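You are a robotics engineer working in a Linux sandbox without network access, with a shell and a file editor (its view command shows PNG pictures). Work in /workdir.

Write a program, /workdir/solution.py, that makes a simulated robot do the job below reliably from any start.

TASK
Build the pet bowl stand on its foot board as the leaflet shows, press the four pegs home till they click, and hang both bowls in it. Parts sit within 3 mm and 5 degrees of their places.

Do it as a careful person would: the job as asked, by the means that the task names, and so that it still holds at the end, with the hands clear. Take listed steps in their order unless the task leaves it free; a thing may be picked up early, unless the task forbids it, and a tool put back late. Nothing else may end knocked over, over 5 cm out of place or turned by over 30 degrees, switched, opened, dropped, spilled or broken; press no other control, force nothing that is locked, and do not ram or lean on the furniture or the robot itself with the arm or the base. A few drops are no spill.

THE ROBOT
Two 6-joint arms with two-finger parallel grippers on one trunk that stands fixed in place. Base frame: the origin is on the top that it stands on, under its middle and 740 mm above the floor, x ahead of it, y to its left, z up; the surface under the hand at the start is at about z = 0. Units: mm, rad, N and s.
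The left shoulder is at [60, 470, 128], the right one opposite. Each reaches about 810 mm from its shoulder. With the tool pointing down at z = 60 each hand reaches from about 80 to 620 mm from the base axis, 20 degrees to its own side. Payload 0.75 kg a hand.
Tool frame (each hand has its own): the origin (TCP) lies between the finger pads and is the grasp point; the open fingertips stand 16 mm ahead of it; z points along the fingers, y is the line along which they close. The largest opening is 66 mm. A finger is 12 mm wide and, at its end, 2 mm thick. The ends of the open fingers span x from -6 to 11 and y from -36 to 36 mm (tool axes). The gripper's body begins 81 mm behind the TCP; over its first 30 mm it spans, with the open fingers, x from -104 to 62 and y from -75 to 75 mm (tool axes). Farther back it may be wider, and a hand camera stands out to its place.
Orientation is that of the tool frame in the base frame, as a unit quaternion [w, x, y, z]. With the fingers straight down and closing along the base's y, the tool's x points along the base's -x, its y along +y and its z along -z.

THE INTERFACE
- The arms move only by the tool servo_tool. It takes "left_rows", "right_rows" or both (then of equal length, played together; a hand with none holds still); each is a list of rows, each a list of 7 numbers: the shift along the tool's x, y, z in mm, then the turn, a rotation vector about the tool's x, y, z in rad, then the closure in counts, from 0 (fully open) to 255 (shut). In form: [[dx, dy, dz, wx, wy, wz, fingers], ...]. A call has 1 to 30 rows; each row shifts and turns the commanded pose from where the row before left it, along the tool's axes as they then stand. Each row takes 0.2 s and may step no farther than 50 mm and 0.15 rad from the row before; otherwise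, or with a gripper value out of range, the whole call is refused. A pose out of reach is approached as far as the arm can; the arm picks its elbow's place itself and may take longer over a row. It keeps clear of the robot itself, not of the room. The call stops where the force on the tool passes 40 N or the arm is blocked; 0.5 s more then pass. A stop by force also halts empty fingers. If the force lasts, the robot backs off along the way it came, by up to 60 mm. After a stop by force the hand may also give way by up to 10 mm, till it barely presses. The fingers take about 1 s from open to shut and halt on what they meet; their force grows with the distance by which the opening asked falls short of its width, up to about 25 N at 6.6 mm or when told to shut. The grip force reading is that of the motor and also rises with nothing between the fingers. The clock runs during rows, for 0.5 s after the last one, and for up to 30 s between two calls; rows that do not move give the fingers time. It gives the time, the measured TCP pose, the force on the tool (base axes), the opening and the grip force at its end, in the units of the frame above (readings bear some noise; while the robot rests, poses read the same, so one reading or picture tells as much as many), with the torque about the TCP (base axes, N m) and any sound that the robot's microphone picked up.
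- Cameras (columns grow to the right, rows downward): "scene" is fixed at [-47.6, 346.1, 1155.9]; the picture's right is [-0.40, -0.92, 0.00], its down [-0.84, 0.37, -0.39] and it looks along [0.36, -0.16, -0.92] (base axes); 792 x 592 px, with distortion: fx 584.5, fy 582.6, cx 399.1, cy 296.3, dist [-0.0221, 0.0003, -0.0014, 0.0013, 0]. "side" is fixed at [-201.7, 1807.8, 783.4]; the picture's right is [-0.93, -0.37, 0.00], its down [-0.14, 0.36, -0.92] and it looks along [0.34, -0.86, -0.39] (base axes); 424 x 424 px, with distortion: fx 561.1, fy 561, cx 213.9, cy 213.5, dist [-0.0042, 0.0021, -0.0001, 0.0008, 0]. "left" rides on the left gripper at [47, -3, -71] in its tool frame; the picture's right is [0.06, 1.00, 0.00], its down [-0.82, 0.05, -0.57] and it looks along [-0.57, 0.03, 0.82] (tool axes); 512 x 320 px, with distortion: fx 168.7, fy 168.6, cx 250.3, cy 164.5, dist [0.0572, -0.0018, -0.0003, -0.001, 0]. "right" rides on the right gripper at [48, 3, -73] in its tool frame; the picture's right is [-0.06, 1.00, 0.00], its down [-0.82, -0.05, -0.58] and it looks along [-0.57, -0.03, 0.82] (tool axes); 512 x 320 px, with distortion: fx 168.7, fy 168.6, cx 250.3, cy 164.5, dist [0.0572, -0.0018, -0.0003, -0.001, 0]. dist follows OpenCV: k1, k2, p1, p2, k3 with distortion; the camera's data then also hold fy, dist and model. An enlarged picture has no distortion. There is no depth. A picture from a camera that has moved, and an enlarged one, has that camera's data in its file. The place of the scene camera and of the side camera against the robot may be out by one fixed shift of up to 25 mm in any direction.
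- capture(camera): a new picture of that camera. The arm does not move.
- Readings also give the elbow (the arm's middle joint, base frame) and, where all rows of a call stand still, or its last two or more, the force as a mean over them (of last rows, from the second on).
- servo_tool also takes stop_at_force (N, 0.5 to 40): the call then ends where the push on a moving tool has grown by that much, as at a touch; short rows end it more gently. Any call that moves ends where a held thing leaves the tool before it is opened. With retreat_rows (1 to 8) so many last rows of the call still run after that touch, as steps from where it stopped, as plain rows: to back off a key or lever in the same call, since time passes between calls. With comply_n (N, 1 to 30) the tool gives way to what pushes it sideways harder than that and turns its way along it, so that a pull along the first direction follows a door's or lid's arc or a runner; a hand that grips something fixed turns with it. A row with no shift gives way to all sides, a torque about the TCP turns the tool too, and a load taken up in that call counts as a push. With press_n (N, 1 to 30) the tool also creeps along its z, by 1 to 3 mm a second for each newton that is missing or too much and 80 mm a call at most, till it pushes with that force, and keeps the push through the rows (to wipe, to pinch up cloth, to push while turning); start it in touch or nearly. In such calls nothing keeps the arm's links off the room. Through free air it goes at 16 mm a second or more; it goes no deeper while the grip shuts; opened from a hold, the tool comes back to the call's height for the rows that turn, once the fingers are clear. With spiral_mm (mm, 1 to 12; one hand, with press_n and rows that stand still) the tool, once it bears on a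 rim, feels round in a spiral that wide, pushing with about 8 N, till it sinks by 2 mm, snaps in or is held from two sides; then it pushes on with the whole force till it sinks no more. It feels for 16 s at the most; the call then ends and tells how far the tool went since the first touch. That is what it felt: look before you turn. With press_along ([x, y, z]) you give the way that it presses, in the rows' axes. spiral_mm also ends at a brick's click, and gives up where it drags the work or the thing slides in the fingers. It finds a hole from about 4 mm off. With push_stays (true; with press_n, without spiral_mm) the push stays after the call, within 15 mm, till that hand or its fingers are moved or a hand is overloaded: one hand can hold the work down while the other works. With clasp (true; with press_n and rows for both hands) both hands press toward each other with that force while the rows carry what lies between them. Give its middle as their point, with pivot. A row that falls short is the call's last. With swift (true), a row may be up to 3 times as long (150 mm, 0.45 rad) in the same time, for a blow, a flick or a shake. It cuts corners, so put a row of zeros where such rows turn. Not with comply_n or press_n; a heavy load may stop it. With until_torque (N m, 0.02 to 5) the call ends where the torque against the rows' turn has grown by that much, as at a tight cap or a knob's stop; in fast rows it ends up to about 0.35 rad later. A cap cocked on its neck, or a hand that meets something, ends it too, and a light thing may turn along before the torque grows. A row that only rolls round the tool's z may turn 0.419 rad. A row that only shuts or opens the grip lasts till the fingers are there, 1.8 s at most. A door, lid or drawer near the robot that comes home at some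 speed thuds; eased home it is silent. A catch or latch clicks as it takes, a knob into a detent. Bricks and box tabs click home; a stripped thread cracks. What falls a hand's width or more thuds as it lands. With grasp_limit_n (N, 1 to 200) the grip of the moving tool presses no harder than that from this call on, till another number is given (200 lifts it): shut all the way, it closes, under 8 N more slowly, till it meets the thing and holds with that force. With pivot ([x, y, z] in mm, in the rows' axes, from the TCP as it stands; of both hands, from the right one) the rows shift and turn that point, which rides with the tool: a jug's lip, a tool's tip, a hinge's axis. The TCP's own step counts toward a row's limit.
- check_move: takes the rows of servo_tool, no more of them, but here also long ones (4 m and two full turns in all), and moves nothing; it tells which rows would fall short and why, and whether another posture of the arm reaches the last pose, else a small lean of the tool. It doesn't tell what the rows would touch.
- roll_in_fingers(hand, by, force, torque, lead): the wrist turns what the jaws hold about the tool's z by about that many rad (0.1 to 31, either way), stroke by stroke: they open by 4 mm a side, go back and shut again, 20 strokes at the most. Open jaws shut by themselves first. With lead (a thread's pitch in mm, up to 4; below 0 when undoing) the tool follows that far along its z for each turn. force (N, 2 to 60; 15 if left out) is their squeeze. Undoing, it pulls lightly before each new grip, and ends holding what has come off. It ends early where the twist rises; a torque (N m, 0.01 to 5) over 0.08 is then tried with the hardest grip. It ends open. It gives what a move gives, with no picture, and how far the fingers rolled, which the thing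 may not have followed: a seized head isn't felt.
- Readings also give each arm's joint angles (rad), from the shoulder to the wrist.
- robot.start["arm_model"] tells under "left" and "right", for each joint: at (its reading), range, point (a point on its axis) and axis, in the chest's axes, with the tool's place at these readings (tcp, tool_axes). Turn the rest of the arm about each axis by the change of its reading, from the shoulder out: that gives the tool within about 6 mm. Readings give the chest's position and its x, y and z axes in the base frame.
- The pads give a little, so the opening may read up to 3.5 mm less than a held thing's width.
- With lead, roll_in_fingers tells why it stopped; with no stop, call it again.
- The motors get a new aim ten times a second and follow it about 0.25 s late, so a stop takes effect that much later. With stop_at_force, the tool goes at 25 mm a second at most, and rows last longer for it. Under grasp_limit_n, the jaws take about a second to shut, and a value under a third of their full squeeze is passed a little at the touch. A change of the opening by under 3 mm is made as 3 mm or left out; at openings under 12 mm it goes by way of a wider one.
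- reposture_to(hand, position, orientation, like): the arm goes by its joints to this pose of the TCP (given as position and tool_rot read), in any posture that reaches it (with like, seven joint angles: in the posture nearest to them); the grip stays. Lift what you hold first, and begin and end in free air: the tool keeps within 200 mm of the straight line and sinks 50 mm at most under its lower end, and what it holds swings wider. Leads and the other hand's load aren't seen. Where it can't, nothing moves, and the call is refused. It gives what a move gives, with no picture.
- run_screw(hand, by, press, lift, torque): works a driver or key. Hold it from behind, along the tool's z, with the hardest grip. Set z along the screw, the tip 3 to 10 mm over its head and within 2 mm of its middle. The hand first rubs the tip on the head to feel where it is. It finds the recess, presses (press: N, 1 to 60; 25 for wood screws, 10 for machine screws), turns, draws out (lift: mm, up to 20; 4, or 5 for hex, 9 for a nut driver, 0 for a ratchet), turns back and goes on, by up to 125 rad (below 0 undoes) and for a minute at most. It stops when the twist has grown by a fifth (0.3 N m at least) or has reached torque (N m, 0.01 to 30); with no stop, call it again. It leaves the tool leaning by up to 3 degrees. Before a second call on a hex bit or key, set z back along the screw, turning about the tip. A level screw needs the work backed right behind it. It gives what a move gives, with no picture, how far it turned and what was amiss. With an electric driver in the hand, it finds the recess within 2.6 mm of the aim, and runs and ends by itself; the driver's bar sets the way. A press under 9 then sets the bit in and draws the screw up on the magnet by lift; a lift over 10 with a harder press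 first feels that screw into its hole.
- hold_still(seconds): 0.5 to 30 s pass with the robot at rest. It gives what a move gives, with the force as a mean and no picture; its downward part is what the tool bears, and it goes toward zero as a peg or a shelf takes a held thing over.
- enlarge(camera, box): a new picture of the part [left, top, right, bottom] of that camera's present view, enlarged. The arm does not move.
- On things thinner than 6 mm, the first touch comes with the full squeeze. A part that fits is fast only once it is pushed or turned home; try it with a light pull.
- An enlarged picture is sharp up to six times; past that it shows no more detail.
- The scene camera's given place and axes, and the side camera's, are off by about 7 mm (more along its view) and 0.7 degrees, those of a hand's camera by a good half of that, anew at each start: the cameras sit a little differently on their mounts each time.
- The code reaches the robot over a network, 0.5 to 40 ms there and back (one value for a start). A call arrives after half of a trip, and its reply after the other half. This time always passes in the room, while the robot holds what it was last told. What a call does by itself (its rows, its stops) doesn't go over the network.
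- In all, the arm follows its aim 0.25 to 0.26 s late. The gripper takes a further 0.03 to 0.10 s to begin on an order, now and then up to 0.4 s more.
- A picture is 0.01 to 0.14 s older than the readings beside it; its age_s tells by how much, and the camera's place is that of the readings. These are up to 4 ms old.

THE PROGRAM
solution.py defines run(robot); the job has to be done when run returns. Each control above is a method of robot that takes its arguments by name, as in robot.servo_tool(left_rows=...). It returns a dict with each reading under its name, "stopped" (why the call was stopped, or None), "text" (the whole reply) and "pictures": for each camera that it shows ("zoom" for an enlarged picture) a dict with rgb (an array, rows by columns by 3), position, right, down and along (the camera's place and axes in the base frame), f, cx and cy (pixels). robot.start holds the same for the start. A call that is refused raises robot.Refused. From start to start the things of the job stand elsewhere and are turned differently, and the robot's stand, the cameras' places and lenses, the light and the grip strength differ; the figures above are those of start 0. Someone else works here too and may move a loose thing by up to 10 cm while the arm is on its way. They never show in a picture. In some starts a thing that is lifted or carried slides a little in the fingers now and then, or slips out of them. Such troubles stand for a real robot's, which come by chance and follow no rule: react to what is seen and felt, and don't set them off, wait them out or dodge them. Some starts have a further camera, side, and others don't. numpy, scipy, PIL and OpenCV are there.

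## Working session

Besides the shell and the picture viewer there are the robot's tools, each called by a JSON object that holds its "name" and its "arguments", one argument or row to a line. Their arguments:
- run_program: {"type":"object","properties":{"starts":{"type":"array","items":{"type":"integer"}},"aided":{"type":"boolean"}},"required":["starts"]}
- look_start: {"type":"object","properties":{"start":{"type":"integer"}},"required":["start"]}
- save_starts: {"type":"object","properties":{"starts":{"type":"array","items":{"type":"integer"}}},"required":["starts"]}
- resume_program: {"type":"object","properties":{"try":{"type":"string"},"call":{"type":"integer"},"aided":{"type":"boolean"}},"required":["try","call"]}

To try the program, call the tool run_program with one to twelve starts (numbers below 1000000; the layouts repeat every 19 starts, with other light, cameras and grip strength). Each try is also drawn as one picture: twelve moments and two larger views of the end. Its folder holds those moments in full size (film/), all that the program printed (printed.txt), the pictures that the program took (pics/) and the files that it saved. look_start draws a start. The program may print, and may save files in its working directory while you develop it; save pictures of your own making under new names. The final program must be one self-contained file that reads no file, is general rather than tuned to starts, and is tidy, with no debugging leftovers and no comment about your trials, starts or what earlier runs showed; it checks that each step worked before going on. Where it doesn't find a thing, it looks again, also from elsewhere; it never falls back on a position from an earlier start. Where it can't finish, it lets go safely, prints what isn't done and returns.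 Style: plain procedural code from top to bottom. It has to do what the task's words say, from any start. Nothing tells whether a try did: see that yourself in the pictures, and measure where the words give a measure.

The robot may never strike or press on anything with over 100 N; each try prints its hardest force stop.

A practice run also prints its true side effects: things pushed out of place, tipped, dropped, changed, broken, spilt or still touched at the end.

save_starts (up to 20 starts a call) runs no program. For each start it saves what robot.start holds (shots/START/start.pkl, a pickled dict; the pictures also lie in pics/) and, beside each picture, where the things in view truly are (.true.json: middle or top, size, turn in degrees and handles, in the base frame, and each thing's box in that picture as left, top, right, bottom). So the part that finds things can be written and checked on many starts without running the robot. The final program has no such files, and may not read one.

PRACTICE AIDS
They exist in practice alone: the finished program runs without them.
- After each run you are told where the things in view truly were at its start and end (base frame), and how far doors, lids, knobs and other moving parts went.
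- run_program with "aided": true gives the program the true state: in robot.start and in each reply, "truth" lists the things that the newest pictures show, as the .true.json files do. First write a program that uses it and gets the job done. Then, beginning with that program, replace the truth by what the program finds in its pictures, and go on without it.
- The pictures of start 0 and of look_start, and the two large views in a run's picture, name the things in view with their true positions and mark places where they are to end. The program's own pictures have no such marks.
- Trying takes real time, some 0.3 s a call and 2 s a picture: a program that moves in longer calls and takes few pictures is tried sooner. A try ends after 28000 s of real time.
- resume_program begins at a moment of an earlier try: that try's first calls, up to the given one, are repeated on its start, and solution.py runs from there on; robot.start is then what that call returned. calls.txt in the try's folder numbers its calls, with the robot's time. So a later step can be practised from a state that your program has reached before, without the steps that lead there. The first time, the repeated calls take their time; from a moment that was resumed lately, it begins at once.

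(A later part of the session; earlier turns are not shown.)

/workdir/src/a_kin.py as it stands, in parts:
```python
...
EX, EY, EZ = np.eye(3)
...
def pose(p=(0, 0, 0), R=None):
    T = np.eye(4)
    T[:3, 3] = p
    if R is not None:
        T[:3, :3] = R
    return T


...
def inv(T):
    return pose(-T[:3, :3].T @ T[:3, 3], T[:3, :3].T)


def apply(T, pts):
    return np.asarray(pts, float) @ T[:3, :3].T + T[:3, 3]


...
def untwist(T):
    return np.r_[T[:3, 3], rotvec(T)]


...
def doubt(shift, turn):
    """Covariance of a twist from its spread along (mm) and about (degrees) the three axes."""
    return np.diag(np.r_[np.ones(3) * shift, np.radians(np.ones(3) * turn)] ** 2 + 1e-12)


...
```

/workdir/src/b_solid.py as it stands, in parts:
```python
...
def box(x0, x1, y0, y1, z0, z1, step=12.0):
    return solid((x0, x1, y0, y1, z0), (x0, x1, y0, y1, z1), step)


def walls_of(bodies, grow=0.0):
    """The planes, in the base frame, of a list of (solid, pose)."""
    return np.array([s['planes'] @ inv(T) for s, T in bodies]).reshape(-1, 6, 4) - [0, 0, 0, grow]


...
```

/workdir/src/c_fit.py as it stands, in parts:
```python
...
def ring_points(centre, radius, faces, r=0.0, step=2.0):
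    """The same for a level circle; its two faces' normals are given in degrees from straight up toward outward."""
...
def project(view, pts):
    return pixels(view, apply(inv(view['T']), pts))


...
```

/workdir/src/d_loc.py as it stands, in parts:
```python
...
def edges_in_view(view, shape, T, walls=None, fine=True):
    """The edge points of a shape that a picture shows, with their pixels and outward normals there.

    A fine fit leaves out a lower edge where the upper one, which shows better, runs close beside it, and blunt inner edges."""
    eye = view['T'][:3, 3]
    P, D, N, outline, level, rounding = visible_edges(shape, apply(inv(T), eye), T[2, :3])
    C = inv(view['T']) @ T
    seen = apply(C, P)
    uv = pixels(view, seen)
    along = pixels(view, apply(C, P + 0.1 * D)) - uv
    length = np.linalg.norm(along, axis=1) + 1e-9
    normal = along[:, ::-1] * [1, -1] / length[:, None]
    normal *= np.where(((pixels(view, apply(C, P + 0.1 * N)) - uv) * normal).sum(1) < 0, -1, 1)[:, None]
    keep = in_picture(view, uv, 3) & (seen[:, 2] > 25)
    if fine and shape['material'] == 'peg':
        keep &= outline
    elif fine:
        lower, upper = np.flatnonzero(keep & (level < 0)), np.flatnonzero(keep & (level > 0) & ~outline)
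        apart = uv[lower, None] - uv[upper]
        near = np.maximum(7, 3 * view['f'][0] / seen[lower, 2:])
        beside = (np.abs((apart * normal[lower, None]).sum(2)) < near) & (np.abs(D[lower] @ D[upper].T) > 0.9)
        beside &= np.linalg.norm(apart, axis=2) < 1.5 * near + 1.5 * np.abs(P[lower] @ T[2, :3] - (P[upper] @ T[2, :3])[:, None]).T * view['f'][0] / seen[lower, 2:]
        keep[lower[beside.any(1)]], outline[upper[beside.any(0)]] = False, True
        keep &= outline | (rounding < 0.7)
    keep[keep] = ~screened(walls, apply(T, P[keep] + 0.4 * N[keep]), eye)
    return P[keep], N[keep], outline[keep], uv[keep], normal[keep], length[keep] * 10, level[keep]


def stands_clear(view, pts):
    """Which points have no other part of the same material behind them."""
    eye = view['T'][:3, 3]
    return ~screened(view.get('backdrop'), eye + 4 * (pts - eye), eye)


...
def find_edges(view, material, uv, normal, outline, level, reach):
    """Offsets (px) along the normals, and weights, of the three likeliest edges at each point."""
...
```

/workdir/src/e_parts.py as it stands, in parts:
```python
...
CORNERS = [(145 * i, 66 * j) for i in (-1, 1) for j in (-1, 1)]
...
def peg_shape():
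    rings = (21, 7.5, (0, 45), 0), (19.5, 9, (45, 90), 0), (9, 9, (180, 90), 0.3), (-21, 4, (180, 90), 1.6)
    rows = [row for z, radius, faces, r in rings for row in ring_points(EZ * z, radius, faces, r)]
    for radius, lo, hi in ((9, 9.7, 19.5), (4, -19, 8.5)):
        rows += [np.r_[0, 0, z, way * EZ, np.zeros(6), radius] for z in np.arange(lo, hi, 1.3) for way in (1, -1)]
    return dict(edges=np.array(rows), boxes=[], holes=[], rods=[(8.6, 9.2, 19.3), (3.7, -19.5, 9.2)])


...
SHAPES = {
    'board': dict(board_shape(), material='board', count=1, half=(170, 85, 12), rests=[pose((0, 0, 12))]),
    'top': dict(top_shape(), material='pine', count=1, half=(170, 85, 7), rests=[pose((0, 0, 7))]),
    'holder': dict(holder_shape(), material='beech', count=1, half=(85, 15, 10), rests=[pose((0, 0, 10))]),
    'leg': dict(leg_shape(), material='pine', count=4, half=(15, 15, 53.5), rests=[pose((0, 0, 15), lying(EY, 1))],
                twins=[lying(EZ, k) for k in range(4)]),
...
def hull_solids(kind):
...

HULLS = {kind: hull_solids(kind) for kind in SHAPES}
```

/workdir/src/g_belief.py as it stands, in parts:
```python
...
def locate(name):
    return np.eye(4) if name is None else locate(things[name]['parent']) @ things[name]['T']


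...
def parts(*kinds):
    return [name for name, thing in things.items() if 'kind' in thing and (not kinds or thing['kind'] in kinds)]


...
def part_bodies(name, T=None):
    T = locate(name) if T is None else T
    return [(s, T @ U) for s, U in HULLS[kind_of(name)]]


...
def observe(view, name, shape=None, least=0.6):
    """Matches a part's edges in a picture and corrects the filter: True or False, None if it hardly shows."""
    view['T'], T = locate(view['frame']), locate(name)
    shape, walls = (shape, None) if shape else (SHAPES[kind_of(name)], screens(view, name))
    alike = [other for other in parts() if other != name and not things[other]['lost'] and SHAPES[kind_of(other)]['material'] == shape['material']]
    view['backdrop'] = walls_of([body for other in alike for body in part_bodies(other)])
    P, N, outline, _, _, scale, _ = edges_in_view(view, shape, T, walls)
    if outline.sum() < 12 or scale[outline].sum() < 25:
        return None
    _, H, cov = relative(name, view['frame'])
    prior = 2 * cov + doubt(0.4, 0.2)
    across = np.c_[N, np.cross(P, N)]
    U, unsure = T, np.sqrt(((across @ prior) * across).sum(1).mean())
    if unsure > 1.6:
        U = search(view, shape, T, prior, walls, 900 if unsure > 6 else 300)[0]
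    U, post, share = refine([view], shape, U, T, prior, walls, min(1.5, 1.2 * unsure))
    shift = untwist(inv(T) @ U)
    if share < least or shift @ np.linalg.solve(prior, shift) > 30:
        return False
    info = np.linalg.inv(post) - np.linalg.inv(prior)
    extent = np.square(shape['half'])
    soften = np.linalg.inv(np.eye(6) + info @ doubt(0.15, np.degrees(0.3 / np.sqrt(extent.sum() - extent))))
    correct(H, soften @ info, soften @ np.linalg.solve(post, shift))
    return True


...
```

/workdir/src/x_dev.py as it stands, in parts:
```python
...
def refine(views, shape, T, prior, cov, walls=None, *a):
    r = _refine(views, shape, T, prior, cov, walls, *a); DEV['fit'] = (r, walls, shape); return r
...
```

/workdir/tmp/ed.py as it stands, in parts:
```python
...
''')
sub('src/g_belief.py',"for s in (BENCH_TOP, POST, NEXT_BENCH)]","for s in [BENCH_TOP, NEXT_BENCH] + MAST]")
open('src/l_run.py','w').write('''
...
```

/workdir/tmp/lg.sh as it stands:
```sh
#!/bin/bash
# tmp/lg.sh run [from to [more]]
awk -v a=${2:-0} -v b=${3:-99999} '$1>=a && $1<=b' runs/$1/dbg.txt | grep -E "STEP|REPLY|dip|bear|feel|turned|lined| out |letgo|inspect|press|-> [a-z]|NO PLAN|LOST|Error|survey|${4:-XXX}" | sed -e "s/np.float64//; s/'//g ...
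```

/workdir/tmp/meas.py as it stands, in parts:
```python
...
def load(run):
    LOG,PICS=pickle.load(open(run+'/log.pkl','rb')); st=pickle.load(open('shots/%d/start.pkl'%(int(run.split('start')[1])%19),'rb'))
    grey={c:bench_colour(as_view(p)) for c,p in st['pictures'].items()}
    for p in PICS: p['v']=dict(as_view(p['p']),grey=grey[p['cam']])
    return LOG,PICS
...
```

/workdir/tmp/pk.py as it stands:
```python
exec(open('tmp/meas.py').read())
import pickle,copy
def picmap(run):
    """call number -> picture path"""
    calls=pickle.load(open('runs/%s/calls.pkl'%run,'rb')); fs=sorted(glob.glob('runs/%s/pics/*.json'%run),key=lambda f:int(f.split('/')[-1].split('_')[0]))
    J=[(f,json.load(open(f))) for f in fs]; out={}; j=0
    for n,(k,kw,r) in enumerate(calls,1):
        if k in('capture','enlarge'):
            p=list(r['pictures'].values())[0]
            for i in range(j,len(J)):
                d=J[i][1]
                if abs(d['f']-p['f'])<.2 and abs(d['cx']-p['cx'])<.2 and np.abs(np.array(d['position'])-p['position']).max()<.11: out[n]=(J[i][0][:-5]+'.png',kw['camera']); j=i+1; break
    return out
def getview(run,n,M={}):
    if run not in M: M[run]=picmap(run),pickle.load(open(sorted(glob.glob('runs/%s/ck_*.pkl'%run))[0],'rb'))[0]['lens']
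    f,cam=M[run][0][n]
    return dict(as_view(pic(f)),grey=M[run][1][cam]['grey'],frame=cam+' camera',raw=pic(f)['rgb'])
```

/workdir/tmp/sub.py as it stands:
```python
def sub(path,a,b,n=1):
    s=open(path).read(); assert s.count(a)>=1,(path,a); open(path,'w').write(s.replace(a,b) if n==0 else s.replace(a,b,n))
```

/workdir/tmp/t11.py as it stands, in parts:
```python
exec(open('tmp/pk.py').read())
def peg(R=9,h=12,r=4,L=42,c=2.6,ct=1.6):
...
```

View /workdir/tmp/o.png

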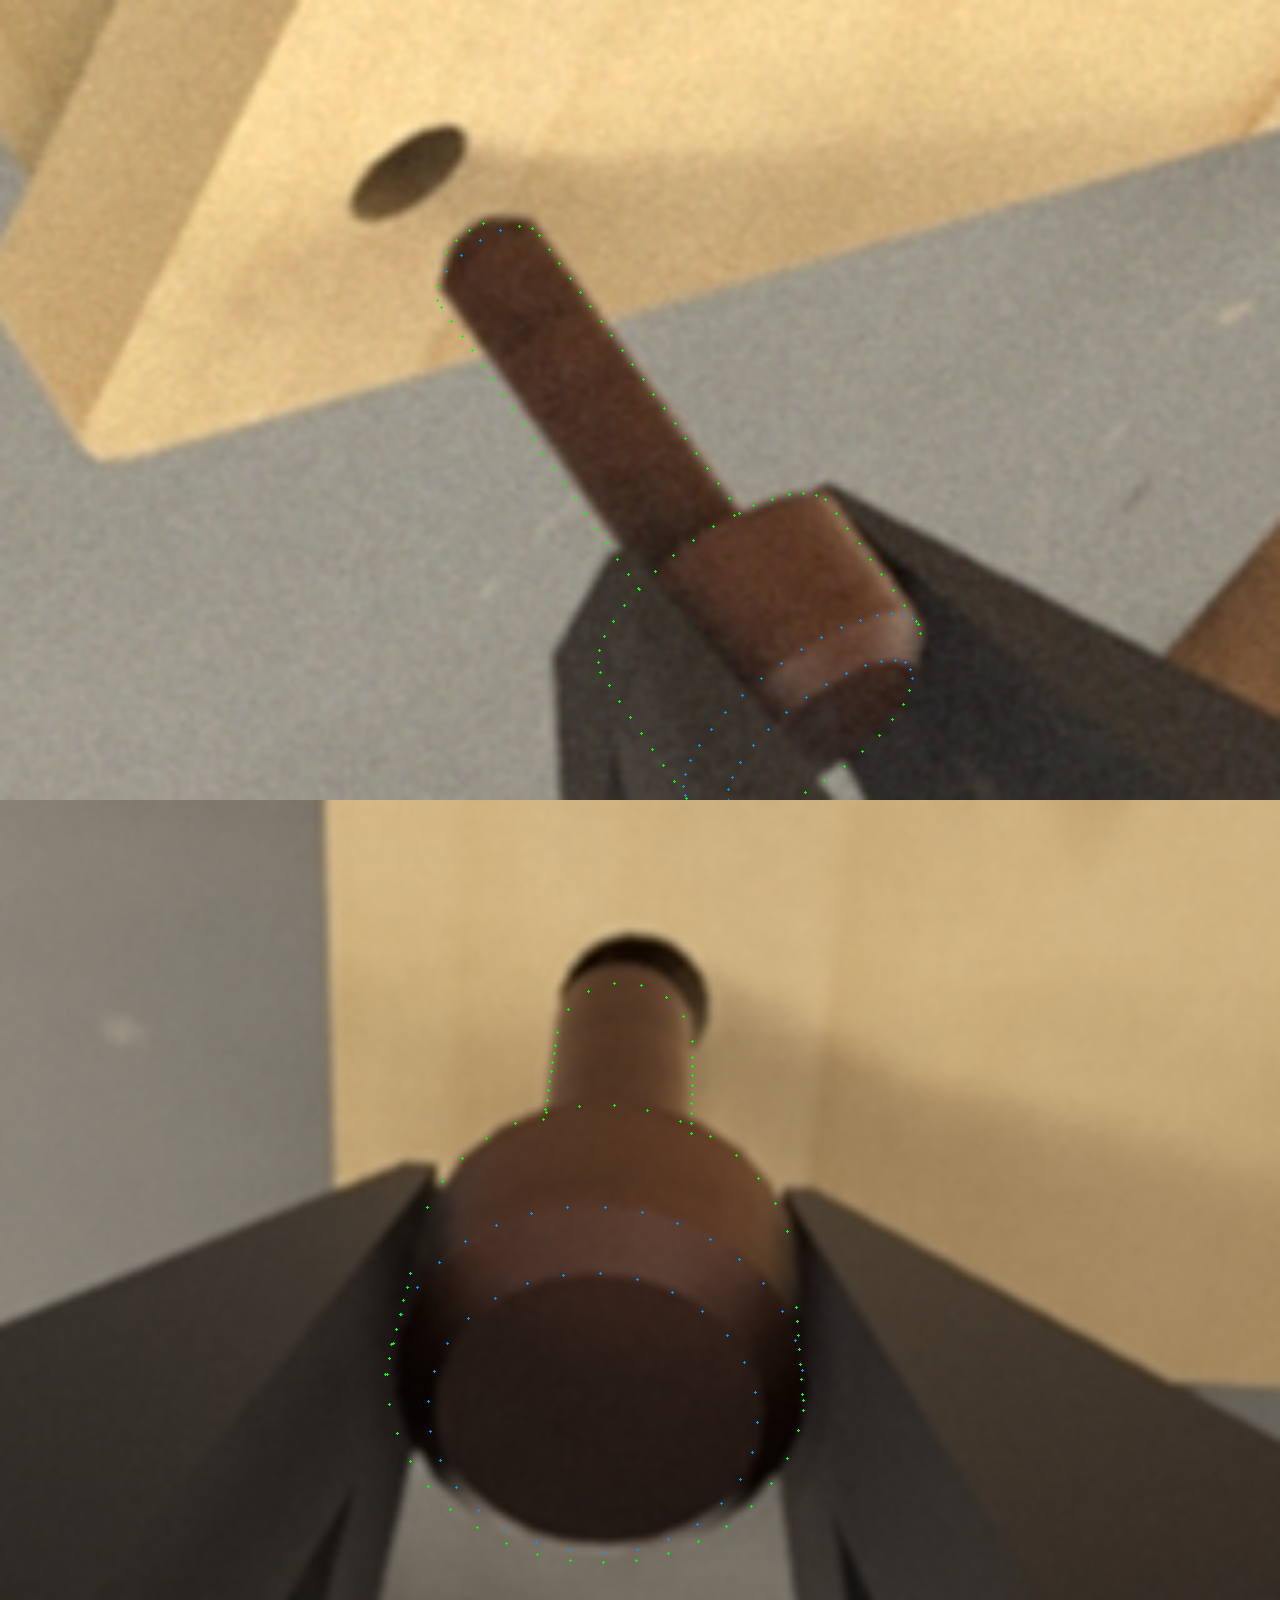

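```bash
cd /workdir && cat > tmp/t.py <<'E'
exec(open('tmp/pk.py').read())
np.set_printoptions(suppress=True,precision=2,linewidth=180)
run='027_start9'
O=pickle.load(open('runs/%s/obs.pkl'%run,'rb'))
def peg(rt=7,zc=19,rh=8.85,zu=9,rs=3.85,tr=2.8,tz=-19.6,zb=-21,ch=58):
    rings = (21, rt, (0, ch), 0), (zc, rh, (ch, 90), 0), (zu, rh, (180, 90), 0), (zb, tr, (180, 140), 0),(tz,rs,(140,90),0)
    rows = [row for z, radius, faces, r in rings for row in ring_points(EZ * z, radius, faces, r,1.5)]
    for radius, lo, hi in ((rh, zu+.7, zc), (rs, tz+.3, zu-.5)):
        rows += [np.r_[0, 0, z, way * EZ, np.zeros(6), radius] for z in np.arange(lo, hi, 1.3) for way in (1, -1)]
    return dict(edges=np.array(rows), boxes=[], holes=[], rods=[(rh-.4, zu+.2, zc-.2), (rs-.3, tz, zu+.2)],material='peg',half=(9,9,21))
def ob(n): return [o for o in O if o['n']==n and o['name'].startswith('peg')][0]
ims=[]
S=peg()
for a,b in ((637,638),(654,655),(674,675)):
    oa,obb=ob(a),ob(b); va=dict(getview(run,a-613),T=oa['V'],backdrop=None); vb=dict(getview(run,b-613),T=obb['V'],backdrop=None)
    T=oa['T']; cov=doubt(3,3); W=oa['walls']
    T0=T@pose((-2,0,5))
    U,post,sh=refine([va],S,T0,T0,cov,W,1.5); print('obs',untwist(inv(T)@U)*[1,1,1,57,57,57],sh)
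    U2,post,sh=refine([vb],S,U,U,cov,obb['walls'],1.0); print('own',untwist(inv(T)@U2)*[1,1,1,57,57,57],sh)
    if a==637:
      for v,(x0,y0),U3,W in ((va,(150,100),U,oa['walls']),(vb,(130,130),U2,obb['walls'])):
        im=cv2.resize(v['raw'][y0:y0+160,x0:x0+256],None,fx=5,fy=5,interpolation=cv2.INTER_CUBIC)
        P,N,o_,uv,nr,sc,lv=edges_in_view(v,S,U3,W)
        off,st=find_edges(v,'peg',uv,nr,o_,lv,4)
        for u,f,s in zip(uv,off,st):
            x,y=np.round((u-[x0,y0]+.5)*5-.5).astype(int); cv2.circle(im,(x,y),2,(0,255,0) if s[0]>.12 and abs(f[0])<1.5 else (255,0,0),-1)
        ims.append(im)
cv2.imwrite('tmp/o.png',np.vstack(ims)[...,::-1])
E
python3 tmp/t.py
```

```text
obs [ 0.14  2.12  4.39  1.12  0.04 -0.  ] 0.96
own [-2.6   0.01  4.08  0.3   3.23 -0.1 ] 0.8113207547169812
obs [-0.21  2.16  4.29  1.35  0.88 -0.  ] 0.94
own [-3.04 -0.02  4.41  0.35  3.32 -0.1 ] 0.8867924528301887
obs [-0.    2.28  3.93  1.68  0.19 -0.  ] 0.96
own [-3.11  0.14  3.72  0.88  4.62  0.02] 0.9056603773584906
```

View /workdir/tmp/o.png

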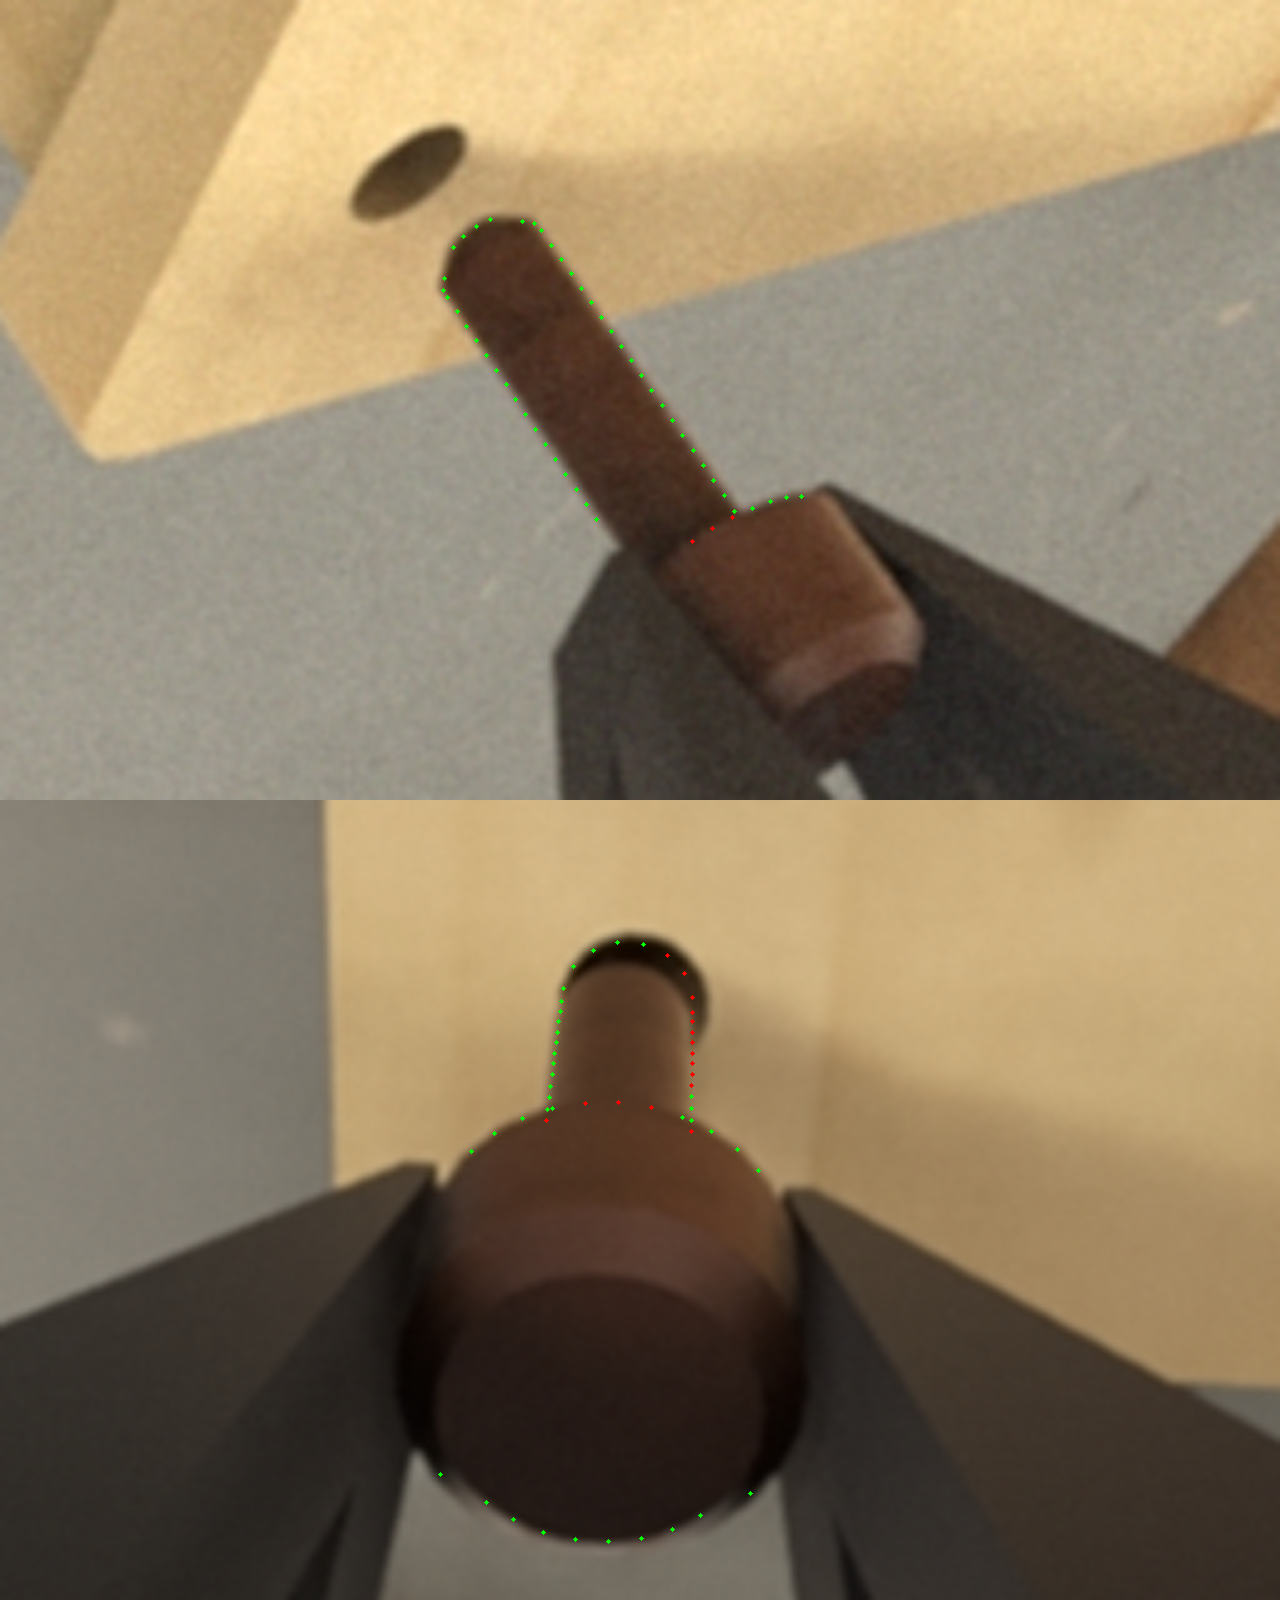

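```bash
cd /workdir && cat > tmp/e.py <<'E'
from sub import sub
sub('src/e_parts.py','''    rings = (21, 7.5, (0, 45), 0), (19.5, 9, (45, 90), 0), (9, 9, (180, 90), 0.3), (-21, 4, (180, 90), 1.6)
    rows = [row for z, radius, faces, r in rings for row in ring_points(EZ * z, radius, faces, r)]
    for radius, lo, hi in ((9, 9.7, 19.5), (4, -19, 8.5)):
        rows += [np.r_[0, 0, z, way * EZ, np.zeros(6), radius] for z in np.arange(lo, hi, 1.3) for way in (1, -1)]
    return dict(edges=np.array(rows), boxes=[], holes=[], rods=[(8.6, 9.2, 19.3), (3.7, -19.5, 9.2)])
''','''    """The peg's gloss mirrors the background along its outline, so it looks a little thinner than it is."""
    rings = (21, 7, (0, 58)), (19, 8.85, (58, 90)), (9, 8.85, (180, 90)), (-19.6, 3.85, (140, 90)), (-21, 2.8, (180, 140))
    rows = [row for z, radius, faces in rings for row in ring_points(EZ * z, radius, faces, step=1.5)]
    for radius, lo, hi in ((8.85, 9.7, 19), (3.85, -19.3, 8.5)):
        rows += [np.r_[0, 0, z, way * EZ, np.zeros(6), radius] for z in np.arange(lo, hi, 1.3) for way in (1, -1)]
    return dict(edges=np.array(rows), boxes=[], holes=[], rods=[(8.45, 9.2, 18.8), (3.55, -19.6, 9.2)], scale=0.04)
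''')
sub('src/e_parts.py','''HULLS = {kind: hull_solids(kind) for kind in SHAPES}''','''HULLS = {kind: hull_solids(kind) for kind in SHAPES}
PEG_HOLES = [box(x - 5.5, x + 5.5, y - 5.5, y + 5.5, 6.5, 7.2) for x, y in CORNERS]''')
sub('src/d_loc.py','''        keep &= outline
    elif''','''        keep &= outline & stands_clear(view, apply(T, P))
    elif''')
sub('src/d_loc.py','"""Which points have no other part of the same material behind them."""','"""Which points have nothing behind them that looks like their own material."""')
sub('src/g_belief.py','''    view['backdrop'] = walls_of([body for other in alike for body in part_bodies(other)])
''','''    holes = [(hole, locate(top)) for top in parts('top') for hole in PEG_HOLES if shape['material'] == 'peg']
    view['backdrop'] = walls_of(holes + [body for other in alike for body in part_bodies(other)])
''')
sub('src/g_belief.py','''    extent = np.square(shape['half'])
    soften = np.linalg.inv(np.eye(6) + info @ doubt(0.15, np.degrees(0.3 / np.sqrt(extent.sum() - extent))))
''','''    extent, depth = np.square(shape['half']), np.r_[apply(inv(T), view['T'][:3, 3]) * shape.get('scale', 0), 0, 0, 0]
    soften = np.linalg.inv(np.eye(6) + info @ (doubt(0.15, np.degrees(0.3 / np.sqrt(extent.sum() - extent))) + np.outer(depth, depth)))
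''')
E
PYTHONPATH=tmp python3 tmp/e.py; tmp/lg.sh 027_start9 1100 1200 "obs.*bowl|slid|settle|grip"
```

```text
1100 1079 grip left 66 -> 66.1 
1100 1079 pressed left
1100 1079 STEP pick left bowl 1 38 [(left, 0)] -0.0 cpu 0
1103 1086 obs left bowl 1 True 1.00 [-0.6 -0.2 -0.5 -0.2 0.1 -0. ] prior [0.8 0.8 0.8 0.2 0.2 1. ]
1104 1087 slide left . 0.4 -> None 
1105 1087 obs left bowl 1 True 1.00 [-0.2 -0.2 -0.2 -0.1 0.1 -0. ] prior [0.4 0.4 0.4 0.2 0.2 1. ]
1106 1089 slide left . 0.1 -> None 
1107 1089 obs left bowl 1 True 0.96 [ 0.1 -0. -0. 0. 0. 0. ] prior [0.4 0.4 0.3 0.2 0.2 1. ]
1107 1089 settle True 0 [-1.3 -1. -0.7 -0.3 -0. 0.1] -> [-1.3 -1. -0.7 -0.3 -0. 0.1]
1108 1090 grip left 0 -> 12.9 
1109 1092 slide left . 0.3 -> None 
1110 1092 STEP place left 16 35.6 [(left, 10)] -0.0 cpu 0
1115 1101 obs scene bowl 1 True 0.65 [ 1.7 -0.2 0.5 0.1 -0.6 -0.3] prior [3. 0.5 2.6 0.7 3.5 1.2]
1117 1104 slide left . 0.1 -> None 
1118 1104 obs right bowl 1 False 0.00 [ 0.2 -0. -0.4 -0.1 -0.5 -0. ] prior [1.2 0.7 2.5 0.7 3.4 1.1]
1120 1104 obs scene bowl 1 False 0.00 [-0.4 -2.2 3.1 0.5 -5.5 0.1] prior [1.1 0.5 2.4 0.7 3.3 1.1]
1125 1109 settle False 5 [-2.4 -0.3 -4.6 -0.1 0.4 -0. ] -> [-1.1 -0.1 -0.5 -0.7 0.6 0.7]
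1126 1109 obs right bowl 1 False 0.03 [ 1.3 -0.1 -3. -0.3 -3.1 -0.1] prior [1.2 0.6 2.5 0.7 3.4 1.1]
1127 1109 obs left bowl 1 False 0.00 [-1. 0. -0.4 0. 0. 0. ] prior [1.2 0.4 2.4 0.7 3.3 1.1]
1132 1114 settle False 5 [-1.2 0.3 -0.7 -0.7 0.5 0.8] -> [-1. 0.3 -1.4 0.2 1. 0.7]
1132 1114 lined 0.0 tilt 1 [[1.0 -0.9 18.4]] [-1.1 -1.1 -0.7]
1133 1115 dip 5.1 [[0.4 -0.7 10.4]] [ 0.2 -0.7 -0.9] F [2.3, -1.8, 9.0]
1133 1115 letgo [[0.4 -0.7 10.4]] [ 0.2 -0.7 -0.9] F [2.3, -1.8, 9.0]
1135 1117 grip left 35.6 -> 35.3 
1136 1119 slide left . 0.3 -> None 
1137 1119 obs right bowl 1 True 0.89 [ 0.1 -0.9 -2.2 -6.5 1.1 -0. ] prior [1.3 1.2 7.3 1.5 5. 0.9]
1138 1119 obs left bowl 1 False 0.53 [ 0.8 1.4 -0.3 -0.2 -0. 0.1] prior [0.9 1.1 0.6 0.5 0.4 0.9]
1139 1119 obs scene bowl 1 True 1.00 [-2.1 -6. 1. 0.9 0.2 -0.3] prior [0.5 1.1 0.5 0.5 0.4 0.9]
1139 1119 inspect True [[-2.1 -8.6 6.9]] [-5.3 1.2 -0.4] sd [0.6 0.6 0.4 0.4 0.3 0.9]
1139 1119 make_sure left bowl 1 16 -> beside its seat 
1139 1119 place . -> beside its seat cpu 1.6
1149 1136 obs scene bowl 1 True 0.96 [ 0.1 -0.1 -0.2 0.1 -0. -0. ] prior [0.2 0.2 0.4 0.4 0.3 0.9]
1149 1136 obs scene bowl 2 True 1.00 [ 0. -0. -0. -0. 0. -0.] prior [0.1 0.2 0.3 0.1 0.1 1. ]
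1149 1136 survey -> . cpu 0.7
1149 1136 STEP pick left bowl 1 21 [(left, 0)] 0.6 cpu 0
1153 1149 obs left bowl 1 True 1.00 [-0.2 -0.2 0.3 -0.6 0.1 0. ] prior [0.8 0.8 0.9 0.5 0.4 0.9]
1154 1150 slide left . 0.4 -> None 
1155 1150 obs left bowl 1 True 0.98 [-0.3 0.2 -0. -0.5 -0. 0. ] prior [0.4 0.4 0.4 0.3 0.3 0.9]
1156 1152 slide left . 0.1 -> None 
1157 1152 obs left bowl 1 True 0.96 [-0.2 -0.1 -0. -0.2 -0.1 0. ] prior [0.4 0.3 0.3 0.3 0.3 0.9]
1157 1152 settle True 0 [ 1.3 0.6 0.5 -0.3 -0.3 -0.1] -> [ 1.3 0.6 0.5 -0.3 -0.3 -0.1]
1158 1153 grip left 0 -> 13.7 
1159 1154 grip left 21 -> 20.5 
1160 1156 slide left . 0.3 -> None 
1160 1156 pick . -> missed 
1160 1156 STEP pick left bowl 1 38 [(left, 5)] 0.0 cpu 0
1162 1162 obs left bowl 1 True 1.00 [-0.1 -1.6 0.1 -0.2 0.2 -0.8] prior [5.1 5. 1.1 0.6 1. 8. ]
1163 1164 slide left . 0.4 -> None 
1164 1164 obs left bowl 1 True 0.97 [-0.2 -0.1 -0. -0. 0. 0. ] prior [0.4 0.4 0.4 0.4 0.4 5.2]
1165 1166 slide left . 0.1 -> None 
1166 1166 obs left bowl 1 True 1.00 [-0.1 -0.2 0.1 0.1 0.1 -0.6] prior [0.3 0.3 0.3 0.3 0.3 4.8]
1168 1168 settle True 2 [ 0.5 0.1 -1.6 0.3 -0. -0.3] -> [ 1.5 0.7 0.6 0.2 -0.4 -0.4]
1169 1169 grip left 0 -> 13.7 
1170 1170 grip left 38 -> 38.4 
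1171 1172 slide left . 0.3 -> None 
1171 1172 pick . -> missed 
1171 1172 STEP pick left bowl 1 38 [(left, 0)] 0.5 cpu 0
1173 1178 obs left bowl 1 True 1.00 [-0.1 -1.2 -0.4 0.1 -0.7 3.9] prior [5.1 5. 1.1 0.6 1. 9.3]
1174 1180 slide left . 0.4 -> None 
1175 1180 obs left bowl 1 True 1.00 [ 0.9 -0. -0. -0.1 -0.2 1. ] prior [0.5 0.4 0.4 0.4 0.4 6.7]
1176 1182 slide left . 0.1 -> None 
1177 1182 obs left bowl 1 True 0.90 [ 0.1 -0.1 -0. 0.1 -0.1 0.3] prior [0.4 0.3 0.3 0.3 0.3 6.4]
1178 1182 settle True 1 [-0.1 0.4 -1.6 -0.1 -0. 0.5] -> [ 0.8 0.4 -0.1 -0.2 -0.2 0.6]
1179 1184 grip left 0 -> 12.9 
1180 1185 slide left . 0.3 -> None 
1181 1185 STEP place left 15 36.4 [(left, 10)] -0.0 cpu 0
1186 1196 obs scene bowl 1 False 0.02 [11.9 0. -1. 0.1 -0.9 0.4] prior [4.3 0.5 2.6 0.7 3.5 1.3]
1187 1196 obs right bowl 1 False 0.39 [13.9 0.1 -0.8 0.2 2. 0.5] prior [4.3 0.6 2.6 0.7 3.5 1.3]
1188 1196 REPLY servo_tool [stopped in row 10 (left hand): the force on the tool passed its limit at 46 N (the readings are from after the stop); the 
1188 1199 slide left . 0.1 -> stopped in row 10 (left hand): the force on the tool passed its limit at 46 N (the readings are from after the stop); th
1188 1199 lay_on left bowl 1 15 -> stopped in row 10 (left hand): the force on the tool passed its limit at 46 N (the readings are from after the stop
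1189 1201 slide left . 0.1 -> None 
1189 1201 slid [[-2.4 -0.6 69.2]] [-1.8 0.8 0.1] F [-0.2, -0.8, -5.7]
1189 1201 place . -> stopped in row 10 (left hand): the force on the tool passed its limit at 46 N (the readings are from after the stop); the command
1199 1217 obs scene bowl 2 True 1.00 [ 0. -0. -0. -0. 0. 0.] prior [0.1 0.2 0.3 0.1 0.1 1. ]
1199 1217 survey -> . cpu 1.0
```

```bash
cd /workdir && cat > tmp/raw.py <<'E'
# python3 tmp/raw.py run base n1 n2 ... : raw pictures by dbg call number
exec(open('tmp/pk.py').read())
run,base=sys.argv[1],int(sys.argv[2]); ns=sys.argv[3:]; ims=[]
for n in ns:
    im=np.ascontiguousarray(getview(run,int(n)-base)['raw'][...,::-1])
    W,H=(960,600) if len(ns)<=4 else (640,400)
    k=min(W/im.shape[1],H/im.shape[0]); im=cv2.resize(im,None,fx=k,fy=k,interpolation=cv2.INTER_CUBIC); o=np.zeros((H,W,3),np.uint8); o[:im.shape[0],:im.shape[1]]=im[:H,:W]
    cv2.putText(o,n,(5,22),0,.7,(0,255,0),2); ims.append(o)
c=2 if len(ns)<=4 else 3
while len(ims)%c: ims.append(ims[0]*0)
cv2.imwrite('tmp/o.png',np.vstack([np.hstack(ims[i:i+c]) for i in range(0,len(ims),c)]))
E
python3 tmp/raw.py 027_start9 613 1103 1107 1110 1115 1118 1127 1137 1138 1139
```

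```text
(no output)
```

View /workdir/tmp/o.png

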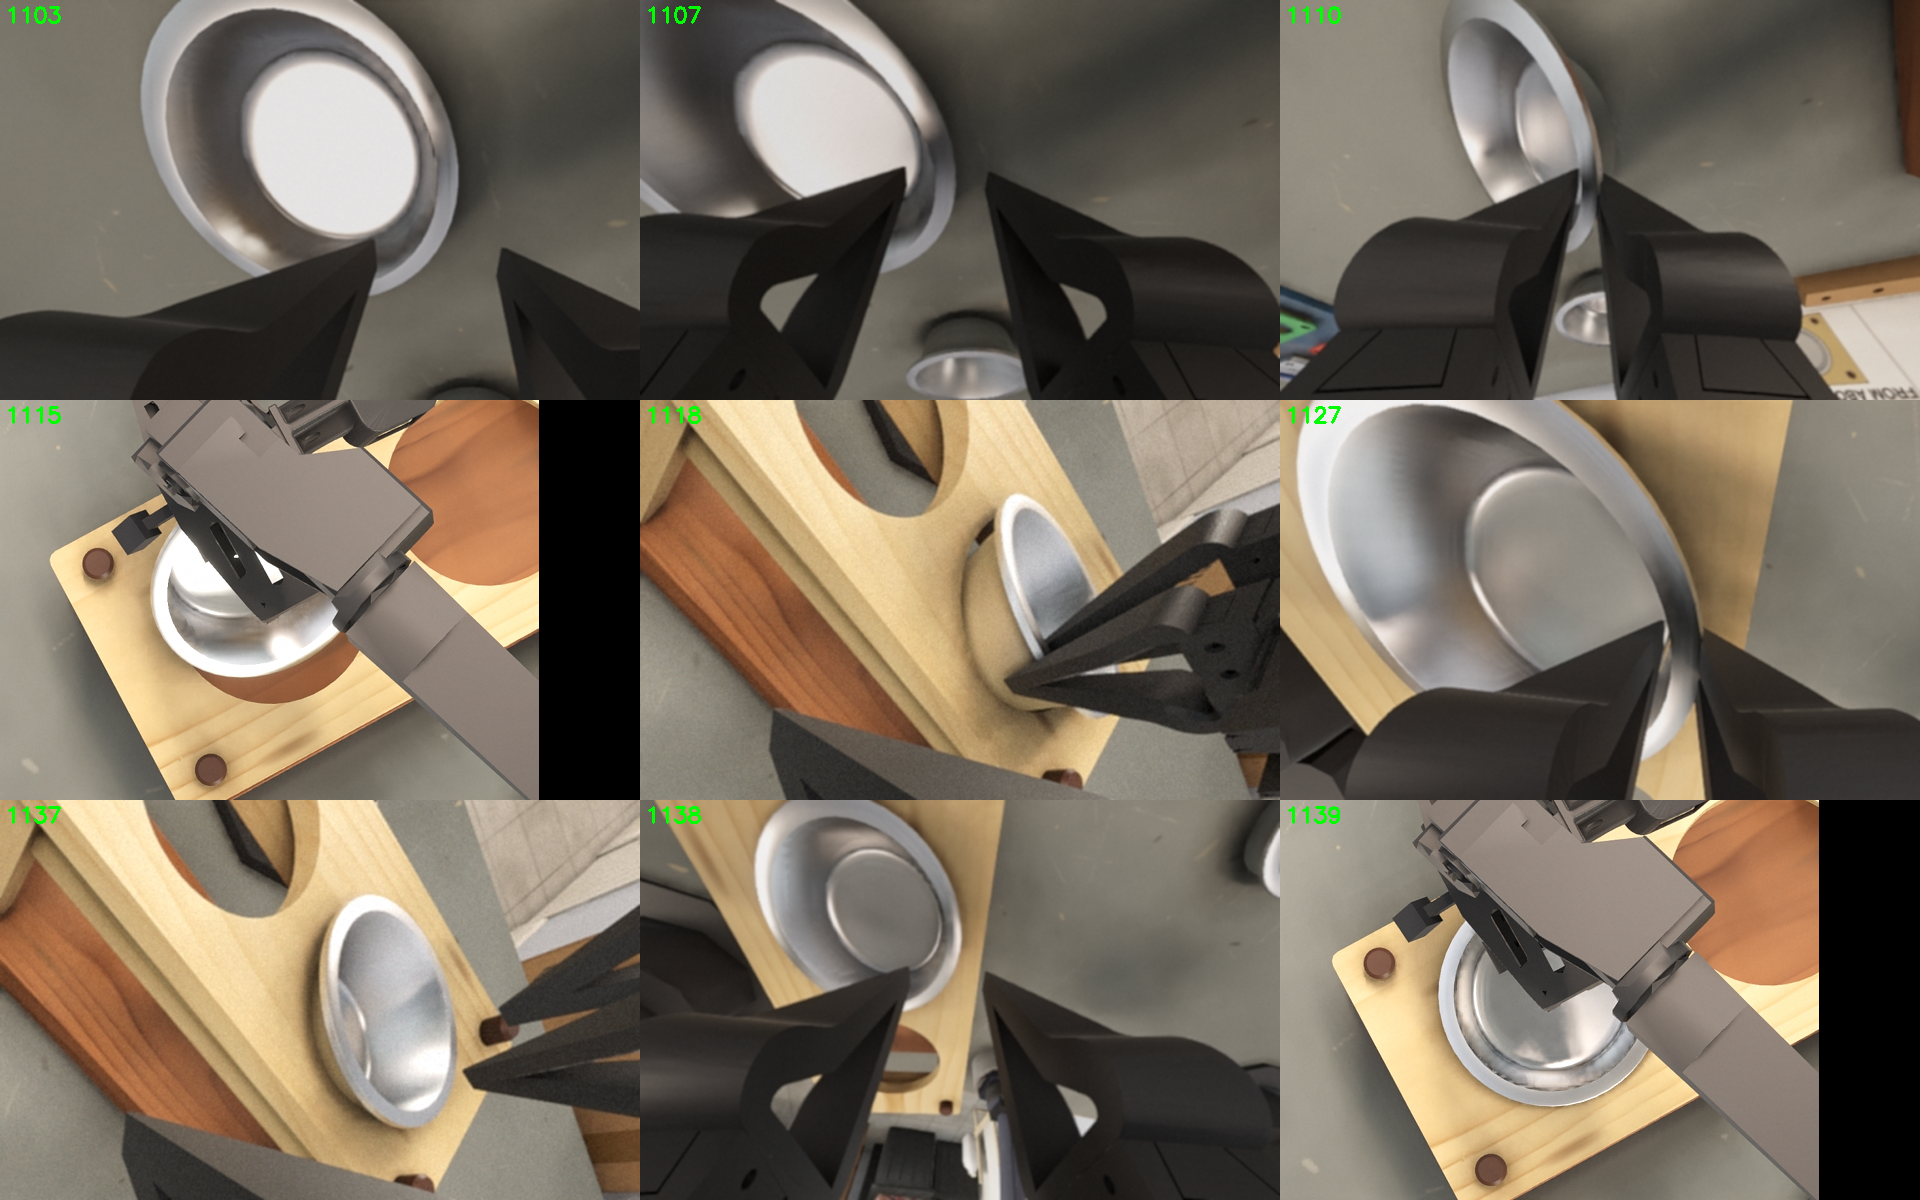

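```bash
cd /workdir && ls runs/027_start9 | head -30; cat > tmp/t.py <<'E'
exec(open('tmp/pk.py').read())
np.set_printoptions(suppress=True,precision=2,linewidth=180)
run='027_start9'
O=pickle.load(open('runs/%s/obs.pkl'%run,'rb'))
C=pickle.load(open('runs/%s/calls.pkl'%run,'rb'))
print([(n,C[n-614][2].get('left_gripper_width')) for n in list(range(1106,1136))+list(range(1178,1190)) if C[n-614][0]=='servo_tool'])
ims=[]
for n,nm in ((1103,'bowl 1'),(1105,'bowl 1'),(1153,'bowl 1'),(1137,'bowl 1')):
    o=[o for o in O if o['n']==n and o['name']==nm][0]; v=dict(getview(run,n-613),T=o['V'])
    im=cv2.resize(v['raw'],None,fx=1.875,fy=1.875,interpolation=cv2.INTER_CUBIC)
    for z,r,c in ((20.5,63.5,(255,0,0)),(20.5,54,(0,255,0)),(-19,40,(0,0,255)),(-20.5,45,(255,255,0))):
        P=np.array(ring_points(EZ*z,r,(0,90),0,4))[:,:3]
        for u in project(v,apply(o['U'],P)):
            x,y=np.round((u+.5)*1.875-.5).astype(int); cv2.circle(im,(x,y),1,c,-1)
    ims.append(im)
cv2.imwrite('tmp/o.png',np.vstack([np.hstack(ims[:2]),np.hstack(ims[2:])])[...,::-1])
E
python3 tmp/t.py
```

```text
calls.pkl
calls.txt
ck_1011.pkl
ck_1026.pkl
ck_1035.pkl
ck_1045.pkl
ck_1100.pkl
ck_1110.pkl
ck_1149.pkl
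ck_1160.pkl
ck_1171.pkl
ck_1181.pkl
ck_1199.pkl
ck_613.pkl
ck_624.pkl
ck_800.pkl
ck_888.pkl
ck_898.pkl
ck_945.pkl
ck_957.pkl
dbg
dbg.txt
film
film.png
obs.pkl
pics
printed.txt
solution.py
[(1106, 38.0), (1108, 12.9), (1109, 7.6), (1111, 7.6), (1113, 7.6), (1117, 8.4), (1121, 9.1), (1122, 8.7), (1123, 8.7), (1124, 8.7), (1125, 8.7), (1128, 8.7), (1129, 8.7), (1130, 8.7), (1131, 8.7), (1132, 8.7), (1133, 10.3), (1134, 10.3), (1135, 35.3), (1178, 38.4), (1179, 12.9), (1180, 8.4), (1182, 8.0), (1184, 8.0), (1188, 8.0), (1189, 8.0)]
```

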